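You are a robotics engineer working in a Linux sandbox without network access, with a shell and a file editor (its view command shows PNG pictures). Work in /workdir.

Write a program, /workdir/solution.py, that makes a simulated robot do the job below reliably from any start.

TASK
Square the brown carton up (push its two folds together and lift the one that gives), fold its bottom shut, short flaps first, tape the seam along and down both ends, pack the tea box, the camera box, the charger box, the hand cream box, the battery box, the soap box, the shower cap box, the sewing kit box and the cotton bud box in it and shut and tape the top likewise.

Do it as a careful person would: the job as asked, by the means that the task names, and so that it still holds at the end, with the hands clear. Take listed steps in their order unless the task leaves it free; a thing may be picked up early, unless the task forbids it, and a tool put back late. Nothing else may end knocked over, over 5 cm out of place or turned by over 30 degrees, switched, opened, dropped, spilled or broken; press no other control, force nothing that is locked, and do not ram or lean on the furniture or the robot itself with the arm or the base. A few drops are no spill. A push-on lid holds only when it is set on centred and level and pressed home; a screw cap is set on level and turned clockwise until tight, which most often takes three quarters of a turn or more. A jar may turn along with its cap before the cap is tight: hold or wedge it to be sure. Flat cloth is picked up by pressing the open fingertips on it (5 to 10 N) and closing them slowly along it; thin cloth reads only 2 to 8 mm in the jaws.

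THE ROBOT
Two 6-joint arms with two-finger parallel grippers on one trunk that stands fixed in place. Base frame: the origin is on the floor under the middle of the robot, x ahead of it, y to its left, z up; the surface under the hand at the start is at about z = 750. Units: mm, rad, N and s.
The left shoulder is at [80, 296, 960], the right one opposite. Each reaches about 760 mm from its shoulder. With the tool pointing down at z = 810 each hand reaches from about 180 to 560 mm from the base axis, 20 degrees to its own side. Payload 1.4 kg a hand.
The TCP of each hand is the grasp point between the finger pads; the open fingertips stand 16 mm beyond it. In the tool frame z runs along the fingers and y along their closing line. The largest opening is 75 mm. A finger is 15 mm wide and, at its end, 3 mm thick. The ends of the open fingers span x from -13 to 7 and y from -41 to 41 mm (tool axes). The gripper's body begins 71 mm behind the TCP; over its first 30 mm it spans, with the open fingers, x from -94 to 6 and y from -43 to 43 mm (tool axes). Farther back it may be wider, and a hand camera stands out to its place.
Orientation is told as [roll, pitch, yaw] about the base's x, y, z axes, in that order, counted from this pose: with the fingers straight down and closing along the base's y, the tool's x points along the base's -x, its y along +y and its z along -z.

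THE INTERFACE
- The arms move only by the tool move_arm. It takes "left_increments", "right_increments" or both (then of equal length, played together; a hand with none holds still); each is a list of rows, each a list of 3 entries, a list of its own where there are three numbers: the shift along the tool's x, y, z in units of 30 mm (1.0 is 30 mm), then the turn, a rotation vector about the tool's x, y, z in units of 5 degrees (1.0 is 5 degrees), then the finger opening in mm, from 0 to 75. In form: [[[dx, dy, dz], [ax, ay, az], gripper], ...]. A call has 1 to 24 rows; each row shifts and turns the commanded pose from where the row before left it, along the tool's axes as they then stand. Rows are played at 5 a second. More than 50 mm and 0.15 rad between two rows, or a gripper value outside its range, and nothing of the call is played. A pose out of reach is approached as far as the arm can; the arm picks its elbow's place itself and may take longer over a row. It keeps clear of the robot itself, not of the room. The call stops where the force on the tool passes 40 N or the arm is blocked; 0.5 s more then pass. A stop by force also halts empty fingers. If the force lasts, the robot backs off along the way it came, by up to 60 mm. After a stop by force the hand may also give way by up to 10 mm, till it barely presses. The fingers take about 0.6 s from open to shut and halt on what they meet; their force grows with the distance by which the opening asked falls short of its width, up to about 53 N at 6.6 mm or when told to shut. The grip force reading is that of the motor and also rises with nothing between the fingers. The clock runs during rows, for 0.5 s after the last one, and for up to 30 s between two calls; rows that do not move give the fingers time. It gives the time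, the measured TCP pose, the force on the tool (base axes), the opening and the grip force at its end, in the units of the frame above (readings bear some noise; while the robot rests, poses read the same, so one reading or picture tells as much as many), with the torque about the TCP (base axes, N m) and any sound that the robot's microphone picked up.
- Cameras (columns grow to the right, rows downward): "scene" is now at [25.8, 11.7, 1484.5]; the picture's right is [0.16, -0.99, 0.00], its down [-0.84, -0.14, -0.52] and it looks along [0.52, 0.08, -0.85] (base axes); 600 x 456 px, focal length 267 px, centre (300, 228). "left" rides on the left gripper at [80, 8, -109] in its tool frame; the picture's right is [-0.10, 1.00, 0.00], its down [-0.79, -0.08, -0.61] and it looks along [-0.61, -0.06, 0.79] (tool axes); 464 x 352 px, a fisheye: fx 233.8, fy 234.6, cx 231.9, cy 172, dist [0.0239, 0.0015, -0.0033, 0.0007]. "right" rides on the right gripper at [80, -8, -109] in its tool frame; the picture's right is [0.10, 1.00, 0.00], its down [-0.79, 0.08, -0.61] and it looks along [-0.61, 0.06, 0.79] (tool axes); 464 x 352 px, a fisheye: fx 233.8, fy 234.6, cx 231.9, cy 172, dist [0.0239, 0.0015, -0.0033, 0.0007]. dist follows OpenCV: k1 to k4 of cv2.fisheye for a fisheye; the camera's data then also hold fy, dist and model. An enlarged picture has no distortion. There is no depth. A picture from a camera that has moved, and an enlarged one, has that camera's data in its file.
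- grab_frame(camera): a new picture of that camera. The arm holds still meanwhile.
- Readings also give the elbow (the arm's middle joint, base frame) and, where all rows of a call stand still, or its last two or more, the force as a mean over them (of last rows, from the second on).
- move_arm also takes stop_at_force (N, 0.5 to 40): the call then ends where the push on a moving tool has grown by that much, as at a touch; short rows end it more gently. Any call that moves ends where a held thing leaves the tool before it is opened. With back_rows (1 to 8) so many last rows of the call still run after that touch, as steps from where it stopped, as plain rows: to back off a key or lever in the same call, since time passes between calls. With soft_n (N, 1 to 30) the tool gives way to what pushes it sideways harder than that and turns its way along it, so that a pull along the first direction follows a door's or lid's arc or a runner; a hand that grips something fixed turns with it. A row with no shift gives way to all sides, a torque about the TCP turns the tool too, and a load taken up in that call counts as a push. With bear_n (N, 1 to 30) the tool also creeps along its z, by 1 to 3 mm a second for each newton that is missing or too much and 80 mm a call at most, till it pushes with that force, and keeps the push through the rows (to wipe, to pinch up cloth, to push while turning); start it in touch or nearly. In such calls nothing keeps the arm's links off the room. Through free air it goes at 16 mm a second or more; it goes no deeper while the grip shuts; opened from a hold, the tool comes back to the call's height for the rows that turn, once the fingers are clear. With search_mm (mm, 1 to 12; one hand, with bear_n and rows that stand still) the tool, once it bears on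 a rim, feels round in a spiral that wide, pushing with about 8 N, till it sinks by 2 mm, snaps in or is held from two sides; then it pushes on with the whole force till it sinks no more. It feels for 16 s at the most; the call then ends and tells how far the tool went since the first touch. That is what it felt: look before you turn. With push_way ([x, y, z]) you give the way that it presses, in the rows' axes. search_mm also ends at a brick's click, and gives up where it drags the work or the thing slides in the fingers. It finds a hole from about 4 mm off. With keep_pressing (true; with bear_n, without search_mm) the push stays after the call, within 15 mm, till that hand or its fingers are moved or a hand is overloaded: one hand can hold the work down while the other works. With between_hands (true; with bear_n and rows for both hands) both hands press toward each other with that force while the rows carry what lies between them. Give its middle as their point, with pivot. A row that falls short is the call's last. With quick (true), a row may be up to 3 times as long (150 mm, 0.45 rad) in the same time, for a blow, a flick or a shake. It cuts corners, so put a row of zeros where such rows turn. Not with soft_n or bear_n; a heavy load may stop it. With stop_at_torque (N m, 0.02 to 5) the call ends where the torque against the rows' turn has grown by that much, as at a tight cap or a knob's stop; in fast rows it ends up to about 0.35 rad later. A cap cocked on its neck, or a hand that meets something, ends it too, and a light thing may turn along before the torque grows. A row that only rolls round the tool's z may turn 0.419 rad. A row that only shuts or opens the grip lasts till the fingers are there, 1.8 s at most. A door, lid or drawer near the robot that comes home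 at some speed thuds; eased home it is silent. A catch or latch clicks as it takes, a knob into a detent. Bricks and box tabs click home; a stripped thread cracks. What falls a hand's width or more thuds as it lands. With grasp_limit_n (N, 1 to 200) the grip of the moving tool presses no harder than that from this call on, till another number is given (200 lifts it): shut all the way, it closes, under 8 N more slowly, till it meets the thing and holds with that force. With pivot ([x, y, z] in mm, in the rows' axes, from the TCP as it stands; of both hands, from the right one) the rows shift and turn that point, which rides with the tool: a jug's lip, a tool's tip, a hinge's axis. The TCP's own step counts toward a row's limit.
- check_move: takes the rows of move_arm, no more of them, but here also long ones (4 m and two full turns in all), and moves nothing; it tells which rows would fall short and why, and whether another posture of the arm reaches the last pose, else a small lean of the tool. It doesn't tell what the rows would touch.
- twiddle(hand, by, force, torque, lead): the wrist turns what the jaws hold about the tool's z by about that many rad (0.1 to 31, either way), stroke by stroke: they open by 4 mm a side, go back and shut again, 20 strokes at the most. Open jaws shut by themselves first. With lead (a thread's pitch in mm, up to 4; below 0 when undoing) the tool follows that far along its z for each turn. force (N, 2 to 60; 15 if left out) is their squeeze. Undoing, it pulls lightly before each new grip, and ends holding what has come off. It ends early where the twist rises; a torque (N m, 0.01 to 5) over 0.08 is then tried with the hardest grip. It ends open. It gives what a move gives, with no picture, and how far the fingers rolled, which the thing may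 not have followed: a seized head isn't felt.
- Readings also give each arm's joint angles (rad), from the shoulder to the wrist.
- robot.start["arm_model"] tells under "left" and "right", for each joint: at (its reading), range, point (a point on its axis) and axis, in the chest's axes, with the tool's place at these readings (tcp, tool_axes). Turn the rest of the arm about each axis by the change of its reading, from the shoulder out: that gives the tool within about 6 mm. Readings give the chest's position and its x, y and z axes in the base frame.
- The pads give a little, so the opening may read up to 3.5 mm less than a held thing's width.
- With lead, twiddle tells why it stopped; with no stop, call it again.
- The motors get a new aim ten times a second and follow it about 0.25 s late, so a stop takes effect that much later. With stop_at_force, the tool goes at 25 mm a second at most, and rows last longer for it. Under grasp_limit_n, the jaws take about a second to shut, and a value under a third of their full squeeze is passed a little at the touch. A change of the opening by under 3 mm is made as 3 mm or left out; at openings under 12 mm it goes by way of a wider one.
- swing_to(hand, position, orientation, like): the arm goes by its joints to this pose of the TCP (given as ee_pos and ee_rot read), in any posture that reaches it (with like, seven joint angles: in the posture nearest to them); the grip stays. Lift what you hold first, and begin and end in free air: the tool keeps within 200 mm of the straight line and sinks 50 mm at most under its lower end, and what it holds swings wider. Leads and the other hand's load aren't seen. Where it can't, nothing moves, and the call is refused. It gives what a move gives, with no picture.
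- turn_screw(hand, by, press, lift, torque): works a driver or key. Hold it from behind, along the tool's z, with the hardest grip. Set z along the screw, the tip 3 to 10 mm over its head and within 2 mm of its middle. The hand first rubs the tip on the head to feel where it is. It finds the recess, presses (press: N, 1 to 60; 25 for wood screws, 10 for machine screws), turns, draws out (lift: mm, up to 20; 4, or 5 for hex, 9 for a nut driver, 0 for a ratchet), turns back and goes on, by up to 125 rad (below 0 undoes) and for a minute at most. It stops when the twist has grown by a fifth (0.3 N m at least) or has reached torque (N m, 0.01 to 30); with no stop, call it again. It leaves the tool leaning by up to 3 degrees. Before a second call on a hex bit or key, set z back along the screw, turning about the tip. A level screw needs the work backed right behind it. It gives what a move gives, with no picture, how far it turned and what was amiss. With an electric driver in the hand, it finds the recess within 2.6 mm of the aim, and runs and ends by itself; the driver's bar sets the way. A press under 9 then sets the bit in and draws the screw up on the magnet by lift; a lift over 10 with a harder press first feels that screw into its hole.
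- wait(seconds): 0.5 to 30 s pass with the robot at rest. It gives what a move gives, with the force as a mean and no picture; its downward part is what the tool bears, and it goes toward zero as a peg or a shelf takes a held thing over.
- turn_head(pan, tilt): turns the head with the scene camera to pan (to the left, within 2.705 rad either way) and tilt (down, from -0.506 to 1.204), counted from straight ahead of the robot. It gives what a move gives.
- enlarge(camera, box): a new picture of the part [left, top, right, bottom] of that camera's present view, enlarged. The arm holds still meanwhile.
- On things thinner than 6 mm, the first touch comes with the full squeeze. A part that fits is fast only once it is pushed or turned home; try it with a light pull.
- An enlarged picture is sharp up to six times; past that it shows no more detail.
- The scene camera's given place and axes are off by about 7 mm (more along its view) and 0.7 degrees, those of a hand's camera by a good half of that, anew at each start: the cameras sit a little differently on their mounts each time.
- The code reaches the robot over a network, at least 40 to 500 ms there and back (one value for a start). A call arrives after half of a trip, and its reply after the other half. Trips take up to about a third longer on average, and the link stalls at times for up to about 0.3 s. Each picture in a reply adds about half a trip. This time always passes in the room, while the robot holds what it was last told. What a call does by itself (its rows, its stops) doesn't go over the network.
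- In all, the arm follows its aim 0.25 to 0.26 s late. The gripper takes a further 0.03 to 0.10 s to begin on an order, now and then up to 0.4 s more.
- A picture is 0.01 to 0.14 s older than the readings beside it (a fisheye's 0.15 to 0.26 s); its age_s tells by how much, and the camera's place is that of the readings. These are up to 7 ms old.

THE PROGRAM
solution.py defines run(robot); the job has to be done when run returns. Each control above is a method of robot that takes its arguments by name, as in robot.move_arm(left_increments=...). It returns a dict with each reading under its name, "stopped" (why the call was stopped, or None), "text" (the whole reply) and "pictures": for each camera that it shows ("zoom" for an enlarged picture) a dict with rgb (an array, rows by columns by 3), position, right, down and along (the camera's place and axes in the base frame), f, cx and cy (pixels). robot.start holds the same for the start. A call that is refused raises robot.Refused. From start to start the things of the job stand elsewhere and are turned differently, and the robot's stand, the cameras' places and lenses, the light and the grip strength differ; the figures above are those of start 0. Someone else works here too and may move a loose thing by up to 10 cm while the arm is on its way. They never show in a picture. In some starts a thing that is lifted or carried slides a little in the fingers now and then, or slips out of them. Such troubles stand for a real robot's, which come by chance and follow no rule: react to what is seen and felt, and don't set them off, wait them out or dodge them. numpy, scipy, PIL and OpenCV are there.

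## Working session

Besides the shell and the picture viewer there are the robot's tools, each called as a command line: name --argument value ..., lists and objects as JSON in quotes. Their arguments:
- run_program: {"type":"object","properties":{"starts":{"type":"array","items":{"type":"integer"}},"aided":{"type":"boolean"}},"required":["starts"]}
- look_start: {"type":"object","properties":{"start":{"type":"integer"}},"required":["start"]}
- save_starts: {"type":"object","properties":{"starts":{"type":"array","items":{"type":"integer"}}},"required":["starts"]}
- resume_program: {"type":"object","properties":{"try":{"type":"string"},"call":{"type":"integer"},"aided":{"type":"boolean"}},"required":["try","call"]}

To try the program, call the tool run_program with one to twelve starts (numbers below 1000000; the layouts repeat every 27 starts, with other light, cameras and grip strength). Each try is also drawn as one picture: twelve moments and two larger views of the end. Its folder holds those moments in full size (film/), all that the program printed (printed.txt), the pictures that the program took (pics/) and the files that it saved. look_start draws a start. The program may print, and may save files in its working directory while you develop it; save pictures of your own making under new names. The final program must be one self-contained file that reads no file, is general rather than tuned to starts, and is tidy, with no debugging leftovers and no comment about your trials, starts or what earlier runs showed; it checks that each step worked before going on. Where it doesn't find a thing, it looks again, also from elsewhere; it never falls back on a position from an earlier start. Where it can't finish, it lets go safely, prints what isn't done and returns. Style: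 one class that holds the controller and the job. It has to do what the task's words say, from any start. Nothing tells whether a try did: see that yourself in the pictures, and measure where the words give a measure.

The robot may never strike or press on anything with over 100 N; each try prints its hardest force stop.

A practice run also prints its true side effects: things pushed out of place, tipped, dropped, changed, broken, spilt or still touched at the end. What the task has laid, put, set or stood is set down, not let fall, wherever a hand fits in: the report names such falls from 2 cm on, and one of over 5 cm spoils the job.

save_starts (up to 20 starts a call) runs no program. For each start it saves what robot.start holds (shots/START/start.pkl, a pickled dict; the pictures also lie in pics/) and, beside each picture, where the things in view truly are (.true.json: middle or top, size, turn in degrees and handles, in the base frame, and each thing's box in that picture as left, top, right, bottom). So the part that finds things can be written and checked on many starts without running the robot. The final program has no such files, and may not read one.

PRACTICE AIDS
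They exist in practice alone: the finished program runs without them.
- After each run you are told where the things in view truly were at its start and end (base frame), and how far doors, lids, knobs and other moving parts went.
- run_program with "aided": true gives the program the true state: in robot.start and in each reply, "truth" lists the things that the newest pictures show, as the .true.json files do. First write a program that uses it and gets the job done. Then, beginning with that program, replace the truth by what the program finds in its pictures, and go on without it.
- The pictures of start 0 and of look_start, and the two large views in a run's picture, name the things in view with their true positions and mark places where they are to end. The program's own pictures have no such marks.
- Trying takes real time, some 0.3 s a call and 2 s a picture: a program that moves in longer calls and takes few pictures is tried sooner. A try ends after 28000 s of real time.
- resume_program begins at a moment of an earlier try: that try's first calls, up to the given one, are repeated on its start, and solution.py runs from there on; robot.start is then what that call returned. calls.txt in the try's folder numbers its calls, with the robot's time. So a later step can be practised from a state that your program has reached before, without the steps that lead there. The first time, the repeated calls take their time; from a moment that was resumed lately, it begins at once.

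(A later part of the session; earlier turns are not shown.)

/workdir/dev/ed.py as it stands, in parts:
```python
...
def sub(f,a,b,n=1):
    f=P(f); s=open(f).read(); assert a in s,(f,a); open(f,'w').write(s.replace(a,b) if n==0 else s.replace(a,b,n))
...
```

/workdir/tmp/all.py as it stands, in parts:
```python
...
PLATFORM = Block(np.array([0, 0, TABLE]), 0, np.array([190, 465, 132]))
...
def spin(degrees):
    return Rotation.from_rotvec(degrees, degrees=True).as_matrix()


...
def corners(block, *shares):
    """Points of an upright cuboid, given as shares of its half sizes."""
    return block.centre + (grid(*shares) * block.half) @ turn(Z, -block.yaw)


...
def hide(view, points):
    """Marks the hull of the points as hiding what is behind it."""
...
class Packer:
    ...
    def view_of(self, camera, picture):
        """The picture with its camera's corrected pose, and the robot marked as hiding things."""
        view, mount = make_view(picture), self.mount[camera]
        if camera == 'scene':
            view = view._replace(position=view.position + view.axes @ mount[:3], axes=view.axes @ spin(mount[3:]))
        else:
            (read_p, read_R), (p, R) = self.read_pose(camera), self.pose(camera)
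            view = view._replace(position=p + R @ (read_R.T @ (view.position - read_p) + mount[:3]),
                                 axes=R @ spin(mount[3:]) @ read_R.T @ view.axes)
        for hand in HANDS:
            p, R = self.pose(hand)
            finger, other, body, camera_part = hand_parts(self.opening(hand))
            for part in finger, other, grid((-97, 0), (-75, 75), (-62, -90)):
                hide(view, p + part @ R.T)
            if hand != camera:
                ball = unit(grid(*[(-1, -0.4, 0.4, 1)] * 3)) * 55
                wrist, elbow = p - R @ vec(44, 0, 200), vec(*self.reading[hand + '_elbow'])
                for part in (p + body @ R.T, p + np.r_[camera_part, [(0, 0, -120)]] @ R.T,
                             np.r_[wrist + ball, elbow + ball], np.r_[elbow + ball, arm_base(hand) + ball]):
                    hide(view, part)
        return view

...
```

```bash
cd /workdir && cat dev/ed.py && python3 - <<'E'
import sys; sys.path.insert(0,'dev')
from ed import *
sub('c_look',"""axes=view.axes @ spin(mount[3:]))
        else:""","""axes=view.axes @ spin(mount[3:]))
            hide(view, corners(PLATFORM, (0, 0.9), (-0.96, 0.96), (0.8,)))
        else:""")
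E
cat src/*.py > tmp/all.py; sed -n 1,330p src/d_job.py
```

```text
def P(f):
    return '/workdir/'+(f if '.' in f else 'src/'+f+'.py')
def sub(f,a,b,n=1):
    f=P(f); s=open(f).read(); assert a in s,(f,a); open(f,'w').write(s.replace(a,b) if n==0 else s.replace(a,b,n))
def method(f,name,text):
    """replace a function or method (up to the next def/section at its indent)"""
    import re
    f=P(f); s=open(f).read(); m=re.search(r'^( *)(@staticmethod\n *)?def '+name+r'\(',s,re.M); assert m,(f,name); ind=m[1]
    e=re.search(r'\n\n+(?= {0,%d}\S)'%len(ind),s[m.end():]); 
    pos=m.end()
    while e and len(re.match(r' *',s[pos+e.end():])[0])>len(ind): pos+=e.end(); e=re.search(r'\n\n+(?= {0,%d}\S)'%len(ind),s[pos:])
    end=pos+e.start() if e else len(s.rstrip('\n'))
    text=text.strip('\n'); open(f,'w').write(s[:m.start()]+text+s[end:] if text else s[:m.start()]+s[end:].lstrip('\n'))

    # ---------------------------------------------------------------- the carton's frame

    def set_frame(self, origin, yaw):
        """u runs to the right along the carton, v away from the robot."""
        self.origin, self.yaw, self.u, self.v = origin, yaw, heading(yaw - 90), heading(yaw)

    def at(self, a, b, z):
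        return self.origin + a * self.u + b * self.v + z * Z

    def both(self, make, *stages):
        """Paths for the two hands from make(hand, *stage)."""
        return {hand: [make(hand, *stage) for stage in stages] for hand in HANDS}

    def park(self, *hands, aside=0):
        """Takes hands up and aside, out of the head camera's view of the work."""
        paths = {}
        for hand in hands or HANDS:
            p = vec(315 - aside / 2, (340 + aside) * SIDE[hand], self.headroom)
            if 'wall' in self.fixtures:
                p[1] -= max(115 - gap(self.fixtures['wall'], p), 0)
            paths[hand] = tip_way(p, tool_axes(heading(SIDE[hand] * 10) * 0.3 - Z, -X))
        self.swing(**paths)

    def rise(self, *hands, height=None):
        """Takes hands straight up, above the carton or to a given height, and parks them."""
        paths = {}
        for hand in hands or HANDS:
            p, R = self.want[hand][:2]
            paths[hand] = loose_way(hand, p + max((height or self.headroom) - (p + R @ TIP)[2], 0) * Z, R)
        self.swing(**paths)
        self.park(*hands)

    def release(self, hand, p):
        """Lowers what a hand holds until the TCP is at p, lets go of it and takes the hand up."""
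        self.move(10, **{hand: way(p + 4 * Z)})
        self.forget(hand)
        self.move(10, **{hand: [way(p), way(), way(grip=min(75, self.opening(hand) + 38)), way(p + 50 * Z)]})
        self.move(**{hand: loose_way(hand, p + 130 * Z, self.want[hand][1])})

    def forget(self, hand):
        self.load[hand], self.contact[hand] = (0.0, ZERO), TIP
        self.taken.pop(hand, None)

    def put_back(self, hand):
        """Returns what a hand holds to where it was taken."""
        (p, R), (q, Q) = self.taken[hand], self.want[hand][:2]
        lift = max(985 - (q + Q @ self.contact[hand])[2], 0) * Z
        self.swing(**{hand: [loose_way(hand, q + lift, Q), loose_way(hand, p + 200 * Z, R)]})
        self.move(**{hand: way(p + 50 * Z, R)})
        self.release(hand, p)

    # ---------------------------------------------------------------- the tape gun

    def gun_side(self):
        """Whether the right hand reaches the lying gun with its camera on the nose's side (1) or the other (-1)."""
        grip, yaw = self.gun
        return -1 if abs(wrap(yaw - bearing(grip - arm_base(RIGHT)))) < 100 else 1

    def see_gun(self, side=0):
        """Finds the lying gun with the right hand's camera, at last from above it."""
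        for attempt in range(6):
            if self.gun:
                grip, nose = self.gun[0], heading(self.gun[1])
                camera = nose * (side if side and not attempt else self.gun_side())
                self.swing(right=loose_way(RIGHT, grip + 150 * Z + 22 * (nose + camera), tool_axes(-Z, camera), 75))
            grip, yaw, match = find_gun(self.look(RIGHT) if self.gun else self.overlook(attempt))
            self.report_gun(grip, yaw, match)
            expected, self.gun = self.gun, (grip, yaw) if match > 0.3 else None
            if expected and self.gun and self.gun_is_at(*expected, 30):
                return
        raise RuntimeError('cannot find the tape gun')

    def gun_is_at(self, grip, yaw, tolerance):
        return norm(self.gun[0] - grip) < tolerance and abs(wrap(self.gun[1] - yaw)) < tolerance / 2.3

    def grasp_gun(self, side, *places):
        """Grasps the lying gun's handle, the hand leaning no more than it must to reach these places. Whether it holds."""
        def axes(yaw, lean, tilt):
            return turn(Z, yaw) @ turn(X, tilt) @ tool_axes(X * sin(lean) - Z * cos(lean), side * X)

        def margin(slant):
            return min(0.05, *[inverse(RIGHT, p + 50 * Z, axes(yaw, *slant))[1] for p, yaw in (self.gun, *places)])

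        slants = sorted(product(range(-24, 41, 4), range(-40, 41, 5)), key=lambda slant: np.abs(slant) @ (1, 6))
        grip, R = self.gun[0], axes(self.gun[1], *(max(slants, key=margin) if places else slants[0]))
        self.limit_grip(200, RIGHT)
        self.swing(right=loose_way(RIGHT, grip + 110 * Z, R, 60))
        self.move(right=way(grip + 50 * Z, R))
        self.settle(RIGHT)
        self.move(15, right=[way(grip), way(grip=0)])
        if 18 < self.opening(RIGHT) < 25 + 30 * abs(R[2, 1]):
            self.load[RIGHT], self.taken[RIGHT] = (5.0, side * vec(54, -15, 0)), (grip, R)
            return True
        self.move(right=[way(grip=75), way(grip + 50 * Z)])
        return False

    def holds_gun(self):
        return abs(self.opening(RIGHT) - 21.5) < 3.5

    def shift_gun(self, to_grip, to_yaw):
        """Lifts the lying gun a little and lays it down elsewhere."""
        for _ in range(5):
            self.see_gun()
            if self.gun_is_at(to_grip, to_yaw, 20):
                return self.park(RIGHT)
            self.gun_home = self.gun_home or self.gun
            if self.grasp_gun(self.gun_side(), (to_grip, to_yaw)):
                to_R = turn(Z, to_yaw - self.gun[1]) @ self.want[RIGHT][1]
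                self.move(15, right=[way(self.gun[0] + 22 * Z), way(to_grip + 22 * Z, to_R)])
                self.release(RIGHT, to_grip)
                self.gun = to_grip, to_yaw
        raise RuntimeError('the tape gun does not stay in the hand')

    def set_gun_aside(self):
        self.shift_gun(*self.gun_place)

    # ---------------------------------------------------------------- squaring

    def drag(self, spots, origin, yaw):
        """Slides the carton to another place under two fingertips, the left and the right one's at spots."""
        paths = {}
        for hand, (a, b, z) in zip(HANDS, spots):
            track = [self.origin + share * (origin - self.origin) + z * Z
                     + turn(Z, self.yaw + share * (yaw - self.yaw)) @ vec(b, -a, 0) for share in (0, 0.33, 0.67, 1)]
            p, q = track[0], track[-1]
            R = within_reach(hand, [p + 60 * Z, q + 60 * Z], tool_axes(-Z, arm_base(hand) - p), (3, 1, 2), 0.12)
            pull = 3 * unit(q - p) - 6 * Z
            paths[hand] = [tip_way(p + 60 * Z, R, 0), tip_way(p + 10 * Z, R), tip_way(p, R, 0, -6 * Z),
                           *[tip_way(point, R, 0, pull) for point in track], tip_way(q, R, 0, -4 * Z),
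                           tip_way(q, R), tip_way(q + 15 * Z, R, 14), tip_way(q + 60 * Z, R)]
        self.swing(**{hand: path[0] for hand, path in paths.items()})
        self.move(**{hand: path[1] for hand, path in paths.items()})
        self.move(12, pressing=True, **{hand: path[2:] for hand, path in paths.items()})

    def place_flat(self):
        """Slides the flat carton, in short strokes, to where both hands reach its folds."""
        for _ in range(8):
            self.see_flat(self.flat.centre, 30)
            shift, angle = self.flat_place[0] - self.origin, self.flat_place[1] - self.yaw
            if norm(shift) < 18 and abs(angle) < 4:
                return
            share = 1 / max(1, norm(shift) / 110, abs(angle) / 16)
            place, yaw = self.origin + share * shift, self.yaw + share * angle
            spots = (220, -20, 8), (180, 0, 8), (150, 25, 8), (90, 30, 8)
            self.drag([(-70, -20, 8), max(spots, key=lambda spot: min(self.at(*spot)[0], 280))], place, yaw)
            self.flat = self.flat._replace(centre=place + 85 * heading(yaw - 90), yaw=yaw)
            self.park()
        raise RuntimeError('the flat carton does not slide')

    def open_carton(self):
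        self.limit_grip(200, *HANDS)
        for grips in ((3, 10), (5, 9), (0, 10), (3, 12)):
            self.place_flat()
            lifted = self.square_up(*grips)
            self.park()
            if lifted:
                self.see_carton((*self.at(50, 0, 0)[:2], self.yaw, 50), (20, 30, 5, 30, *OPEN), (True, False, OPEN))
            if self.shear > 50:
                del self.fixtures['flat']
                self.squared = True
                return
        raise RuntimeError('the carton does not open')

    def at_fold(self, hand, a, z, force, lean, grip):
        """The edge of the upper fingertip at a fold of the flat carton; the opening sets its height over the lower one."""
        inward = self.u * SIDE[hand]
        R = tool_axes(inward * sin(lean) - Z * cos(lean) + 0.35 * self.v, -self.v)
        edge = TIP - Y * SIDE[hand] * (3 + grip / 2)
        return way(self.at(a, -10, z + (6 + grip) * sin(lean)) - R @ edge, R, grip, force)

    def square_up(self, left_grip, right_grip):
        """Pushes the folds together, lifts the right one and takes it well past upright. Whether it gave."""
        u = self.u

        def left(a, z, force=ZERO, more=0):
            return self.at_fold(LEFT, a, z, force, 40 + more, left_grip)

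        def right(a, z, force=ZERO, more=0):
            return self.at_fold(RIGHT, a, z, force, 37 + more, right_grip)

        def arc(angle, push):
            return right(120 + 170 * cos(angle), 170 * sin(angle) - 6, -push * (u * cos(angle) + Z * sin(angle)),
                         -angle / 10)

        def lift(*stages):
            self.move(10, pressing=True, right=[arc(*stage) for stage in stages],
                      left=[left(-120, 0, max(push * cos(angle) - 4, 0) * u - 8 * Z, angle / 10) for angle, push in stages])

        def span():
            return norm(np.subtract(*[p + R @ TIP for p, R in map(self.pose, HANDS)]))

        self.swing(left=left(-140, 90), right=right(310, 90))
        self.move(left=left(-138, 25), right=right(308, 25))
        self.settle(*HANDS)
        self.move(8, pressing=True, left=left(-132, 0, -8 * Z), right=right(304, 0, -6 * Z))
        self.feel(RIGHT, Z)
        self.move(8, pressing=True, right=[right(304, 0, -2 * Z), right(278, 0, -5 * u - 2 * Z)])
        self.origin = self.origin - 12 * u
        self.move(10, pressing=True, left=left(-120, 0, 11 * u - 8 * Z), right=right(290, 0, -14 * u - 2 * Z))
        flat = span()
        for more in 0, 3, 6:
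            lift((14, 16 + more), (28, 19 + more))
            self.call('wait', seconds=1)
            lift((45, 14 + more))
            self.report_lift(flat - span())
            if span() < flat - 10:
                break
        else:
            lift((14, 10), (4, 3))
            self.move(10, pressing=True, left=[left(-125, 5), left(-140, 70)], right=[right(305, 10), right(315, 70)])
            return False
        lift((60, 9), (80, 6), (98, 6))
        self.move(left=[left(-140, 70, more=10), left(-280, 170)])
        self.move(10, right=[arc(115, 7), arc(135, 7), arc(120, 3), arc(105, 3), arc(90, 3), right(210, 215, more=-9)])
        return True

    # ---------------------------------------------------------------- turning the carton

    def on_short_flap(self, hand, edge, yaw, tilt, pitch, grip=None, back=0, lift=0, shear=90):
        """A pinch on the near short flap of the carton tilted up about its far edge on the table."""
        ahead, u = heading(yaw), heading(yaw - 90)
        along, across = ahead * cos(tilt) - Z * sin(tilt), ahead * sin(tilt) + Z * cos(tilt)
        flap = u * cos(shear) + across * sin(shear)
        fingers, (height, depth) = along * cos(pitch) - flap * sin(pitch), (110, 14) if pitch > 0 else (92, 30)
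        p = edge + (3 + lift) * Z - SIDE[hand] * 121 * u + height * flap - (self.length - depth) * along - back * fingers
        return way(p, tool_axes(fingers, -flap), grip)

    def check_pinch(self, *hands):
        for hand in hands:
            if not 0.8 < self.opening(hand) < 5.5:
                raise RuntimeError(f'the {hand} hand does not hold its flap')

    def stand_up(self, to_centre, to_yaw):
        """Takes the lying carton by its near short flaps and stands it on its far end."""
        self.length = 189 if self.upright else 270
        start, yaw, shear = self.at(0, self.length - 135, 0), self.yaw, self.shear
        end = to_centre - 86 * heading(to_yaw)
        half, pinch = vec(485, (start[1] + end[1]) / 2, TABLE), self.on_short_flap
        self.swing(left=pinch(LEFT, start + 120 * Z, yaw, 0, 40, 75, 45, 0, shear))
        self.move(left=pinch(LEFT, start, yaw, 0, 18, 75, np.clip(self.at(-121, -135, 0)[0] - 318, 24, 46), 22, shear))
        self.settle(LEFT, tolerance=4)
        self.move(left=[pinch(LEFT, start, yaw, 0, 10, 75, 0, 0, shear), way(grip=0)])
        self.note_('pinched')
        self.check_pinch(LEFT)
        self.move(15, left=[pinch(LEFT, start, yaw, 10, 10, 0, 0, 0, 85), pinch(LEFT, (start + half) / 2, yaw, 30, 10),
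                            pinch(LEFT, half, 0, 50, 10)])
        self.note_('50')
        self.check_pinch(LEFT)
        self.swing(right=pinch(RIGHT, half, 0, 50, -35, 75, 100))
        self.move(right=[pinch(RIGHT, half, 0, 50, -35), way(grip=0)])
        self.check_pinch(RIGHT)
        self.move(left=[way(grip=24), pinch(LEFT, half, 0, 50, -35), way(grip=0)])
        self.note_('regrasped')
        self.check_pinch(*HANDS)
        stages = (half, 0, 53, 16), (0.6 * half + 0.4 * end, 0.33, 66, 22), (end + 15 * Y, 0.5, 84, 24), (end, 1, 93, 22), (end, 1, 90, -2)
        self.move(15, **self.both(pinch, *[(edge, share * to_yaw, tilt, -35, 0, 0, lift) for edge, share, tilt, lift in stages]))
        self.relax()
        self.set_frame(to_centre + (self.length - 87.5) * Z, to_yaw)

    def carry(self, centre, yaw):
        """Lifts the standing carton by its pinched short flaps and sets it down at another place."""
        Q, to = turn(Z, yaw - self.yaw), np.r_[centre[:2], self.origin[2]]
        paths = {}
        for hand, (p, R, _, _) in self.want.items():
            q = to + Q @ (p - self.origin)
            paths[hand] = [way(p + 12 * Z), way(q + 12 * Z, Q @ R), way(q)]
        self.move(12, **paths)
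        self.set_frame(to, yaw)

    def erect(self, centre, yaw):
        """Gets the squared carton to stand at a place, its short flaps upright between the fingers of both hands."""
        self.headroom = 1025 if self.upright else 1065
        if self.lying:
            self.stand_up(*((centre, yaw) if self.upright else (centre - (12, 12, 0), yaw - 3)))
        else:
            self.pinch_short_flaps()
            self.carry(centre, yaw)
        for attempt in range(4):
            self.check_pinch(*HANDS)
            self.see_standing(OPEN, 5, 20)
            if norm((self.origin - centre)[:2]) < 14 + 5 * attempt and abs(self.yaw - yaw) < 2.5 + attempt:
                return
            self.carry(centre, yaw)
        raise RuntimeError('the carton does not come to its place')

    def bent(self, hand, end, *folds):
        """The path that folds the upright short flap at one end, pinched by a hand, inward by these angles."""
        p, R = self.want[hand][:2]
        hinge = np.r_[p[:2], self.origin[2]]
        turns = [turn(heading(self.yaw - 90 + self.shear), fold * SIDE[end]) for fold in folds]
        return [way(hinge + Q @ (p - hinge), Q @ R) for Q in turns]

    def on_end_flap(self, end, fold, grip=None, back=0):
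        """A pinch from above on the standing carton's short flap at one end."""
        along = heading(self.yaw - 90 + self.shear)
        Q = turn(along, fold * SIDE[end])
        R = Q @ tool_axes(along * sin(35) - Z * cos(35), -along)
        return way(self.at(-121 * SIDE[end], 6, 0) + Q @ ((65 + back) * Z) - back / 2 * along, R, grip)

    def splay(self):
        """Bends the short flaps, both still pinched, outward and out of the packing hand's way."""
        self.move(15, **{hand: self.bent(hand, hand, -25, -50, -80, -40) for hand in HANDS})
        self.note_('splayed')
        self.move(**{hand: [way(grip=34), self.withdrawn(hand, 70)] for hand in HANDS})
        self.rise()
        self.see_standing(SPLAYED, (8, 8, 3, 3))

    def pinch_short_flaps(self):
        """Pinches both short flaps and takes them upright; a splayed left one is bent back so that it stays so."""
        folds, pinch = dict(zip(HANDS, self.folds)), self.on_end_flap
        self.swing(**{hand: [loose_way(hand, *pinch(hand, folds[hand] * 0.4, 55, 95)[:3]), pinch(hand, folds[hand], 55, 60)]
                      for hand in HANDS})
        self.settle(*HANDS)
        self.move(**{hand: [pinch(hand, folds[hand]), way(grip=0)] for hand in HANDS})
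        self.check_pinch(*HANDS)
        self.move(15, left=[pinch(LEFT, share * folds[LEFT]) for share in (0.5, 0, -0.67, 0)],
                  right=[pinch(RIGHT, share * folds[RIGHT]) for share in (1, 1, 0.5, 0)])

    # ---------------------------------------------------------------- folding

    def crease(self, end):
        self.move(15, right=self.bent(RIGHT, end, 15, 30, 52, 25))
        self.move(right=[way(grip=40), self.withdrawn(RIGHT, 75)])
        self.rise(RIGHT)

    def crease_short_flaps(self):
        """Bends both short flaps inward, so that they stay leaning. Both hands pinch them at first."""
        self.move(left=[way(grip=40), self.withdrawn(LEFT, 70)])
        self.rise(LEFT)
```

```bash
cd /workdir && cat src/e_boxes.py
```

```text
    # ---------------------------------------------------------------- choosing grasps

    def obstacles(self, name):
        return {other: block for other, block in {**self.boxes, **self.fixtures}.items() if other != name}

    def awkwardness(self, hand, name, p, R, opening):
        """A cost for each of many poses by reach and clearance, and the thing that is nearest to the hand."""
        margin = np.minimum(inverse(hand, p, R)[1], inverse(hand, p + LIFT * Z, R)[1])
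        cost = 100 * np.maximum(0.15 - margin, 0) + 1000 * (margin < 0.03)
        nearest, within = np.full(len(p), '', object), margin >= 0.03
        p, R = p[within], R[within]
        points = p[:, None] + np.concatenate(hand_parts(opening)) @ R.transpose(0, 2, 1)
        camera, obstacles = points[:, -8:], self.obstacles(name)
        gaps = np.array([gap(block, points).min(1) for block in obstacles.values()])
        arm = np.linspace(arm_base(hand), p - R @ WRIST, 12)
        room = np.min([np.minimum(gap(self.fixtures[part], points).min(1), gap(self.fixtures[part], arm).min(0) - 30)
                       for part in ('wall', 'lever')], 0)
        cost[within] += (2 * np.maximum(14 - gaps.min(0), 0) + 3 * np.maximum(TABLE + 12 - camera[..., 2].min(1), 0)
                         + 5 * np.maximum(-gap(PLATFORM, points).min(1), 0) + 8 * np.maximum(15 - room, 0))
        nearest[within] = np.array(list(obstacles))[gaps.argmin(0)]
        return cost, nearest

    def grasp_poses(self, name, across, options):
        """Tool poses across one of a box's sides for rows of (flip, skew, pitch, offset, depth)."""
        box, (flip, skew, pitch, offset, depth) = self.boxes[name], options.T
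        along = box.yaw + 90 * (1 - across) + flip
        R = tool_axes(heading(along + skew) * cos(pitch)[:, None] - np.outer(sin(pitch), Z), -heading(along + skew))
        tip = box.centre + np.outer(box.half[2] - depth + 6 * cos(pitch), Z) + heading(along) * (8 * cos(pitch) + offset)[:, None]
        return tip - R @ TIP, R

    def best_of(self, hand, name, across, options, dislike):
        (p, R), width = self.grasp_poses(name, across, options), 2 * self.boxes[name].half[across]
        opening = min(75, width + 22)
        cost, nearest = self.awkwardness(hand, name, p, R, opening)
        best = np.argmin(cost + dislike)
        return Grasp((cost + dislike)[best], hand, name, p[best], R[best], opening, width, nearest[best])

    def best_grasp(self, hand, name):
        half, grasps = self.boxes[name].half, []
        flip, skew, pitch, off, raised = grid((0, 180), (-16, -8, 0, 8, 16), (95, 85, 75, 66, 58, 52, 46, 42),
                                              (0, 0.4, 0.8), (0, 6)).T
        for across in (0, 1):
            options = np.c_[flip, skew, pitch, off * (6 - half[1 - across]), min(26, 2 * half[2] - 4) - raised]
            dislike = (0.1 * np.abs(pitch - 78) + 0.4 * np.abs(skew) + 10 * off ** 2 + 0.6 * raised
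                       + 1.2 * np.maximum(2 * half[across] / cos(skew) + 15 * np.abs(sin(skew)) - 54, 0))
            grasps.append(self.best_of(hand, name, across, options, dislike))
        return min(grasps)

    def pull_shift(self, hand, name):
        out = (self.boxes[name].centre - arm_base(hand)) * (1, 1, 0)
        return -unit(out) * np.clip(norm(out) - 650, 35, 70)

    def best_pull(self, hand, name):
        """For a box too far to grasp: the upper finger's pad on its top, the lower finger before it."""
        box = self.boxes[name]
        pitch, swing, roll, off, aside = grid((36, 40, 44, 48, 52, 56), (-14, 0, 14), (-90, 90), np.arange(0, 29, 3),
                                              np.arange(-16, 17, 4)).T
        azimuth = bearing(box.centre - arm_base(hand)) + swing
        R = tool_axes(heading(azimuth) * cos(pitch)[:, None] - np.outer(sin(pitch), Z), -Z) @ turn(Z, roll)
        tip = box.centre + box.half[2] * Z - heading(azimuth) * off[:, None] + heading(azimuth + 90) * aside[:, None]
        opening = np.minimum((2 * box.half[2] - 4) / cos(pitch) - 3, 60)
        down = -R[..., 1] * np.sign(R[:, 2:, 1]) * opening[:, None]
        inset = (box.half - np.abs((tip - box.centre) @ turn(Z, box.yaw)))[:, :2].min(1)
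        room = np.minimum(gap(box, tip + down + 5 * R[..., 0]), gap(box, tip + down - 5 * R[..., 0]))
        pulled = corners(box, (-1, 0, 1), (-1, 0, 1), (-0.8,)) + self.pull_shift(hand, name)
        blocked = min(gap(block, pulled).min() for block in self.obstacles(name).values()) < -3
        cost = 12 + 14 * blocked + 2 * np.maximum(box.half[2] + 3 - inset, 0) + 3 * np.maximum(4 - room, 0) + 0.2 * np.abs(aside)
        p, good = tip + down / 2 - R @ TIP, np.argsort(cost + 1000 * (inverse(hand, tip - R @ TIP, R)[1] < 0.03))[:300]
        extra, nearest = self.awkwardness(hand, name, p[good], R[good], 40)
        best = np.argmin(cost[good] + extra)
        i = good[best]
        return Grasp(cost[i] + extra[best], hand, name, p[i], R[i], opening[i], 0, nearest[best])

    def best_place(self, grasp, spots, dislike, need=6):
        """Which of the spots to set a grasped box on: the cost, the box's centre and the turn that it gets.

        need is the most that it costs if the box is awkward to take from there for packing."""
        def cost_of(p, R):
            return self.awkwardness(grasp.hand, grasp.name, centre + Q @ (p - box.centre), Q @ R, grasp.opening)[0]

        box, others = self.boxes[grasp.name], self.obstacles(grasp.name).values()
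        crowding = np.maximum(box.half[:2].min() + 30 - np.min([gap(block, spots + 15 * Z) for block in others], 0), 0)
        index, swing = grid(np.argsort(dislike + crowding)[:150], np.arange(-60, 61, 15)).T
        index = index.astype(int)
        centre = spots[index] + box.half[2] * Z
        angle = bearing((centre - arm_base(grasp.hand)).T) + swing - bearing(grasp.R[:, 2] - grasp.R[:, 0])
        Q = turn(Z, angle)
        outline = centre[:, None] + (grid((-1, 0, 1), (-1, 0, 1), (-0.2,)) * box.half) @ turn(Z, -box.yaw - angle)
        room = np.min([gap(block, outline).min(1) for block in others], 0)
        cost = cost_of(grasp.p, grasp.R) + 1.2 * np.maximum(30 - room, 0) + 1000 * (room < 5) + 0.04 * np.abs(swing) + dislike[index]
        if grasp.hand in (LEFT, self.packer):
            poses = self.grasp_poses(grasp.name, *self.packing_options(grasp.name, 3))
            cost += np.minimum(np.minimum(*map(cost_of, *poses)), need)
        best = cost.argmin()
        return cost[best], centre[best], angle[best]

    # ---------------------------------------------------------------- clearing the work area

    def stowed(self, hand, centre, margin=0):
        """Whether a box there is clear of all that is done with the carton and the gun, and easy for a hand to reach."""
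        origin, yaw = self.flat_place
        squaring = np.abs((centre - origin - 85 * heading(yaw - 90)) @ turn(Z, yaw))
        reach = norm((centre - arm_base(hand))[..., :2])
        room = [np.maximum(squaring[..., 0] - 185, squaring[..., 1] - 290 - 3 * squaring[..., 2]), 635 - reach, reach - 170,
                gap(WORK_AREA, centre) - 45, gap(OPEN_CARTON, centre) - 58, gap(gun_block(*self.gun_place), centre) - 35]
        return np.min(room, 0) > margin

    def keeper(self, name):
        """The hand that is to pack a box from where it lies."""
        return LEFT if self.boxes[name].centre[1] > 100 else self.packer

    def waits(self, name):
        return self.stowed(self.keeper(name), self.boxes[name].centre)

    def stowing_spots(self, hand, half_height):
        spots = grid(np.arange(-94, 690, 16), np.arange(-700, 620, 16), (TABLE,))
        return spots[self.stowed(hand, spots + half_height * Z, 13) & (gap(self.table, spots) < -48) & (gap(PLATFORM, spots) > 60)
                     & (gap(self.fixtures['wall'], spots) > 75) & (gap(self.fixtures['leaflet'], spots) > 35)]

    def free_spots(self, hand, name):
        """Places to stow a box on, and how much each is in the way of the work or of reaching other boxes."""
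        side, spots = SIDE[hand], self.stowing_spots(hand, self.boxes[name].half[2])
        beyond_fold = side * (spots - self.flat_place[0]) @ heading(self.flat_place[1] + 90) - 205 + 85 * side
        dislike = (0.1 * np.clip(170 - beyond_fold, 0, 45) - 0.012 * norm(spots - vec(430, 100 * side, TABLE))
                   + 0.15 * np.maximum(125 - gap(self.fixtures['lever'], spots), 0))
        for other, box in self.boxes.items():
            out = box.centre - arm_base(hand)
            if other != name and not self.waits(other) and side * box.centre[1] > -20 and norm(out[:2]) > 620:
                lane = Block(box.centre - 120 * heading(bearing(out)), bearing(out), vec(120, 35, 100))
                dislike += np.clip(45 - gap(lane, spots), 0, 40)
        return spots, dislike

    def relay_spots(self, hand, name):
        """Places on the flat carton where the other hand can take a box over, and any on the left to stow it on."""
        spots = np.array([self.at(a, b, 12) for a, b in grid(range(-75, 60, 20), range(-90, 91, 20))])
        places = spots, 0.08 * np.abs(norm((spots - arm_base(self.packer))[:, :2]) - 520) + 40
        return map(np.concatenate, zip(places, self.free_spots(hand, name))) if hand == LEFT else places

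    def next_clearing(self):
        """The easiest next move toward having all boxes stowed; None when they are."""
        options = []
        for name, box in self.boxes.items():
            if not self.waits(name):
                for hand in HANDS if box.centre[2] - box.half[2] < TABLE + 6 else (self.packer,):
                    grasp = self.best_grasp(hand, name)
                    options.append(grasp._replace(cost=grasp.cost + 6 * (hand != self.packer)))
                    if 640 < norm((box.centre - arm_base(hand))[:2]) < 770:
                        options.append(self.best_pull(hand, name))
        options = [grasp._replace(cost=grasp.cost + 12 * self.tried[grasp.hand, grasp.name, grasp.width]) for grasp in options]
        best = min(options, default=None)
        if best and best.cost > 30 and best.nearest in self.boxes and self.waits(best.nearest):
            blocker = self.best_grasp(self.keeper(best.nearest), best.nearest)
            return min(best, blocker._replace(cost=blocker.cost + 25 * self.tried[blocker.hand, blocker.name, blocker.width]))
        return best

    # ---------------------------------------------------------------- moving boxes

    def limit_grip(self, newtons, *hands):
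        for hand in hands:
            self.call('move_arm', grasp_limit_n=newtons, **{hand + '_increments': [[[0, 0, 0], [0, 0, 0], self.want[hand][2]]]})

    def aim(self, grasp):
        """Looks at a box from above the grasp. Gives the grasp corrected, or None if the box is elsewhere."""
        hand, box = grasp.hand, self.boxes[grasp.name]
        p, R = self.want[hand][:2]
        vantage = grasp.p + LIFT * Z - 45 * grasp.R[:, 2] * (1, 1, 0)
        height = 950 if 'carton' in self.fixtures else 875
        self.swing(**{hand: [loose_way(hand, np.r_[p[:2], max(p[2], height)], R),
                             loose_way(hand, np.r_[vantage[:2], height], grasp.R, grasp.opening)]})
        self.move(**{hand: loose_way(hand, vantage, grasp.R)})
        view = self.look(hand)
        seen, score = max((fit_box(view, box._replace(yaw=box.yaw + quarter), (7, 7, 4, 4), 18)
                           for quarter in (0, 90)[:1 + (grasp.name == 'tea')]), key=lambda match: match[1])
        seen = seen._replace(centre=view.position + RANGE * (seen.centre - view.position))
        self.report(grasp, box, seen, score)
        needed = max((0.75 if grasp.name in PALE else 0.95) - 0.1 * self.unseen[grasp.name], 0.5)
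        if score < needed or abs(seen.centre[2] - box.centre[2]) > 13:
            self.unseen[grasp.name] += 1
            self.boxes[grasp.name], score = self.spot_box(view, grasp.name)
            if score < 0.9 or norm(self.boxes[grasp.name].centre - box.centre) < 10:
                self.boxes[grasp.name] = box
                self.find_again(grasp.name)
            return None
        self.unseen[grasp.name] = 0
        self.boxes[grasp.name] = seen._replace(centre=np.r_[seen.centre[:2], box.centre[2]])
        if norm(seen.centre - box.centre) > 22 or abs(seen.yaw - box.yaw) > 12:
            return None
        Q = turn(Z, seen.yaw - box.yaw)
        return grasp._replace(p=seen.centre + Q @ (grasp.p - box.centre), R=Q @ grasp.R)

    def find_again(self, *needed):
        """Takes the hands out of the way and looks for all boxes that are still on the table."""
        self.rise(height=950 if 'carton' in self.fixtures else 865)
        self.find_boxes(*needed)
        if 'flat' in self.fixtures:
            self.see_flat(self.flat.centre, 25)
            for name, box in self.boxes.items():
                ray, raised = self.head.position - box.centre, 12 * (gap(self.flat, box.centre * (1, 1, 0) + TABLE * Z) < 0)
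                self.boxes[name] = box._replace(centre=box.centre + ray / ray[2] * (TABLE + raised + box.half[2] - box.centre[2]))

    def holds(self, grasp):
        return abs(self.opening(grasp.hand) - grasp.width + 1) < 6

    def lost(self, grasp):
        """Whether a carried box has slipped out; it is then looked for."""
        if self.holds(grasp):
            return False
        self.forget(grasp.hand)
        self.move(**{grasp.hand: way(grip=grasp.opening)})
        self.find_again(grasp.name)
        return True

    def lower(self, hand, p, *heights):
        """Takes a hand straight down to a place, by way of heights above it where it is trimmed."""
        for height in heights:
            self.move(15, **{hand: way(p + height * Z)})
            self.retrim(hand)
        self.move(10, **{hand: way(p)})

    def pick(self, grasp):
        """Grasps a box and lifts it. Gives the grasp as it was made, or None."""
        hand = grasp.hand
        self.move(**{hand: way(grasp.p + 52 * Z, grasp.R)})
        self.settle(hand, tolerance=4)
        self.lower(hand, grasp.p, 40, 30)
        self.brief(hand)
        if 4 < -self.miss(hand)[2] < 12:
            self.retrim(hand)
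            self.move(**{hand: way()})
        if -self.miss(hand)[2] < 7:
            self.move(**{hand: way(grip=0)})
            self.brief(hand)
            made = grasp._replace(p=self.pose(hand)[0])
            if self.holds(grasp):
                self.move(15, **{hand: way(grasp.p + LIFT * Z)})
                if self.holds(grasp):
                    self.taken[hand] = made.p, made.R
                    return made
        return self.move(**{hand: [way(grip=75), way(grasp.p + LIFT * Z)]})

    def put(self, grasp, centre, angle):
        """Carries a box low over the table and sets it down."""
        hand, box = grasp.hand, self.boxes[grasp.name]
        base = arm_base(hand)
        a, b = grasp.p - base, centre + turn(Z, angle) @ (grasp.p - box.centre) - base
        sweep, path = bearing(b) - bearing(a), []
        for share in np.linspace(0, 1, 5)[1:]:
            out = ((1 - share) * norm(a[:2]) + share * norm(b[:2])) * heading(bearing(a) + share * sweep)
            path.append(way(base + out + (max(a[2], b[2]) + LIFT) * Z, turn(Z, share * (sweep + wrap(angle - sweep))) @ grasp.R))
        if 'carton' in self.fixtures and min(hand_gap(self.fixtures['carton'], *step[:2]) for step in path[:-1]) < 10:
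            path = [loose_way(hand, p + 130 * Z, R) for p, R, _, _ in [self.want[hand], *path]] + path[-1:]
        self.move(25, **{hand: self.skirted(hand, path, False)})
        if self.lost(grasp):
            return
        self.lower(hand, base + b - 3 * Z, 30, 15)
        self.brief(hand)
        self.forget(hand)
        self.move(**{hand: [way(grip=grasp.opening), way(base + b + LIFT * Z)]})
        self.boxes[grasp.name] = Block(centre, box.yaw + angle, box.half)

    def pull(self, grasp):
        """Draws a box nearer under a finger's pad."""
        hand, shift = grasp.hand, self.pull_shift(grasp.hand, grasp.name)
        self.move(**{hand: way(grasp.p + 38 * Z, grasp.R)})
        self.settle(hand)
        self.move(8, pressing=True, **{hand: [way(grasp.p), way(force=-4 * Z), way(grasp.p + shift, force=1.5 * unit(shift) - 4 * Z),
                                              way(), way(grasp.p + 1.2 * shift + LIFT * Z)]})
        self.find_again(grasp.name)

    def shift_box(self, grasp, *places):
        """One try at pulling a box nearer or at setting it on the best of the places."""
        self.tried[grasp.hand, grasp.name, grasp.width] += 1
        grasp = self.aim(grasp)
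        if grasp and not grasp.width:
            self.pull(grasp)
        elif grasp:
            cost, centre, angle = self.best_place(grasp, *places)
            if cost > 500:
                raise RuntimeError(f'there is no room for the {grasp.name} box')
            grasp = self.pick(grasp)
            if grasp:
                self.put(grasp, centre, angle)

    def clear_work_area(self):
        """Stows all boxes; the hand with less room on its side passes them to the other by way of the flat carton."""
        last = self.packer
        self.limit_grip(12, *HANDS)
        for _ in range(45):
            grasp = self.next_clearing()
            if grasp is None:
                return self.rise(last, height=865)
            if grasp.cost > 500:
                raise RuntimeError(f'the {grasp.name} box is out of reach')
            if grasp.hand != last:
                self.rise(last, height=865)
                last = grasp.hand
            self.shift_box(grasp, *(self.free_spots if last == self.packer else self.relay_spots)(last, grasp.name))
        raise RuntimeError('the boxes cannot be cleared away')
```

run_program --starts '[4]' --aided true

```text
start 4: the program ran to its end; ended at 380 s after 215 calls; force stops 0; side effects: none; picture: runs/158_start4/film.png
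truly, at the start (base frame, mm): brown carton middle [325.0, -192.0, 752.0], turned -133.0 degrees; tea box middle [503.0, 205.0, 773.0], turned 114.0 degrees; brown carton inside top [293.0, -162.0, 838.0], turned -133.0 degrees; camera box middle [426.0, 61.0, 772.0], turned 149.0 degrees; charger box middle [469.0, -40.0, 767.0], turned -59.0 degrees; hand cream box middle [606.0, -175.0, 768.0], turned -141.0 degrees; battery box middle [466.0, -313.0, 764.0], turned -17.0 degrees; soap box middle [534.0, 76.0, 762.0], turned -106.0 degrees; shower cap box middle [559.0, -244.0, 762.0], turned -135.0 degrees; sewing kit box middle [600.0, -15.0, 760.0], turned -98.0 degrees; cotton bud box middle [384.0, -407.0, 761.0], turned 65.0 degrees; brown carton back wall middle [210.0, -317.0, 762.0], turned to 178.0 degrees (shut 90.0, open 0.0); brown carton left wall middle [349.0, -167.0, 759.0], turned to 2.0 degrees (shut 90.0, open 0.0); brown carton front top flap middle [394.0, -256.0, 752.0], turned to 0.0 degrees (shut 90.0, open 0.0); brown carton left top flap middle [415.0, -228.0, 759.0], turned to 0.0 degrees (shut 90.0, open 0.0); brown carton back top flap middle [278.0, -381.0, 762.0], turned to 0.0 degrees (shut 90.0, open 0.0)
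truly, at the end (base frame, mm): brown carton middle [325.0, -192.0, 752.0], turned -133.0 degrees; tea box middle [518.0, 243.0, 773.0], turned 174.0 degrees; brown carton inside top [293.0, -162.0, 838.0], turned -133.0 degrees; camera box middle [29.0, -538.0, 772.0], turned 20.0 degrees; charger box middle [-62.0, -621.0, 767.0], turned 68.0 degrees; hand cream box middle [275.0, -544.0, 768.0], turned 71.0 degrees; battery box middle [2.0, -683.0, 764.0], turned -99.0 degrees; soap box middle [338.0, -460.0, 762.0], turned -150.0 degrees; shower cap box middle [115.0, -589.0, 762.0], turned 131.0 degrees; sewing kit box middle [-77.0, -544.0, 760.0], turned 15.0 degrees; cotton bud box middle [207.0, -604.0, 761.0], turned -65.0 degrees; brown carton back top flap middle [278.0, -381.0, 762.0], turned to 0.0 degrees (shut 90.0, open 0.0); brown carton back wall middle [210.0, -317.0, 762.0], turned to 178.0 degrees (shut 90.0, open 0.0); brown carton front top flap middle [394.0, -256.0, 752.0], turned to 0.0 degrees (shut 90.0, open 0.0); brown carton left top flap middle [415.0, -228.0, 759.0], turned to 0.0 degrees (shut 90.0, open 0.0); carton leaflet middle [547.0, -453.0, 883.0], turned -136.0 degrees
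truly, parts that move: brown carton back wall turns from 90 (shut) to 0 (open) degrees: 178 at the start, 178 to 178 on the way, 178 at the end; brown carton left wall turns from 90 (shut) to 0 (open) degrees: 2 at the start, 2 to 2 on the way, 2 at the end; brown carton front top flap turns from 90 (shut) to 0 (open) degrees: 0 at the start, 0 to 0 on the way, 0 at the end; brown carton left top flap turns from 90 (shut) to 0 (open) degrees: 0 at the start, 0 to 0 on the way, 0 at the end; brown carton back top flap turns from 90 (shut) to 0 (open) degrees: 0 at the start, 0 to 0 on the way, 0 at the end; brown carton back bottom flap turns from 90 (shut) to 0 (open) degrees: 0 at the start, 0 to 0 on the way, 0 at the end; brown carton left bottom flap turns from 90 (shut) to 0 (open) degrees: 0 at the start, 0 to 0 on the way, 0 at the end; brown carton front bottom flap turns from 90 (shut) to 0 (open) degrees: 0 at the start, 0 to 0 on the way, 0 at the end
py", line 25, in attempt
  File "tmp/all.py", line 2258, in attempt
  File "dev/e1.py", line 11, in g
SystemError: stop
```

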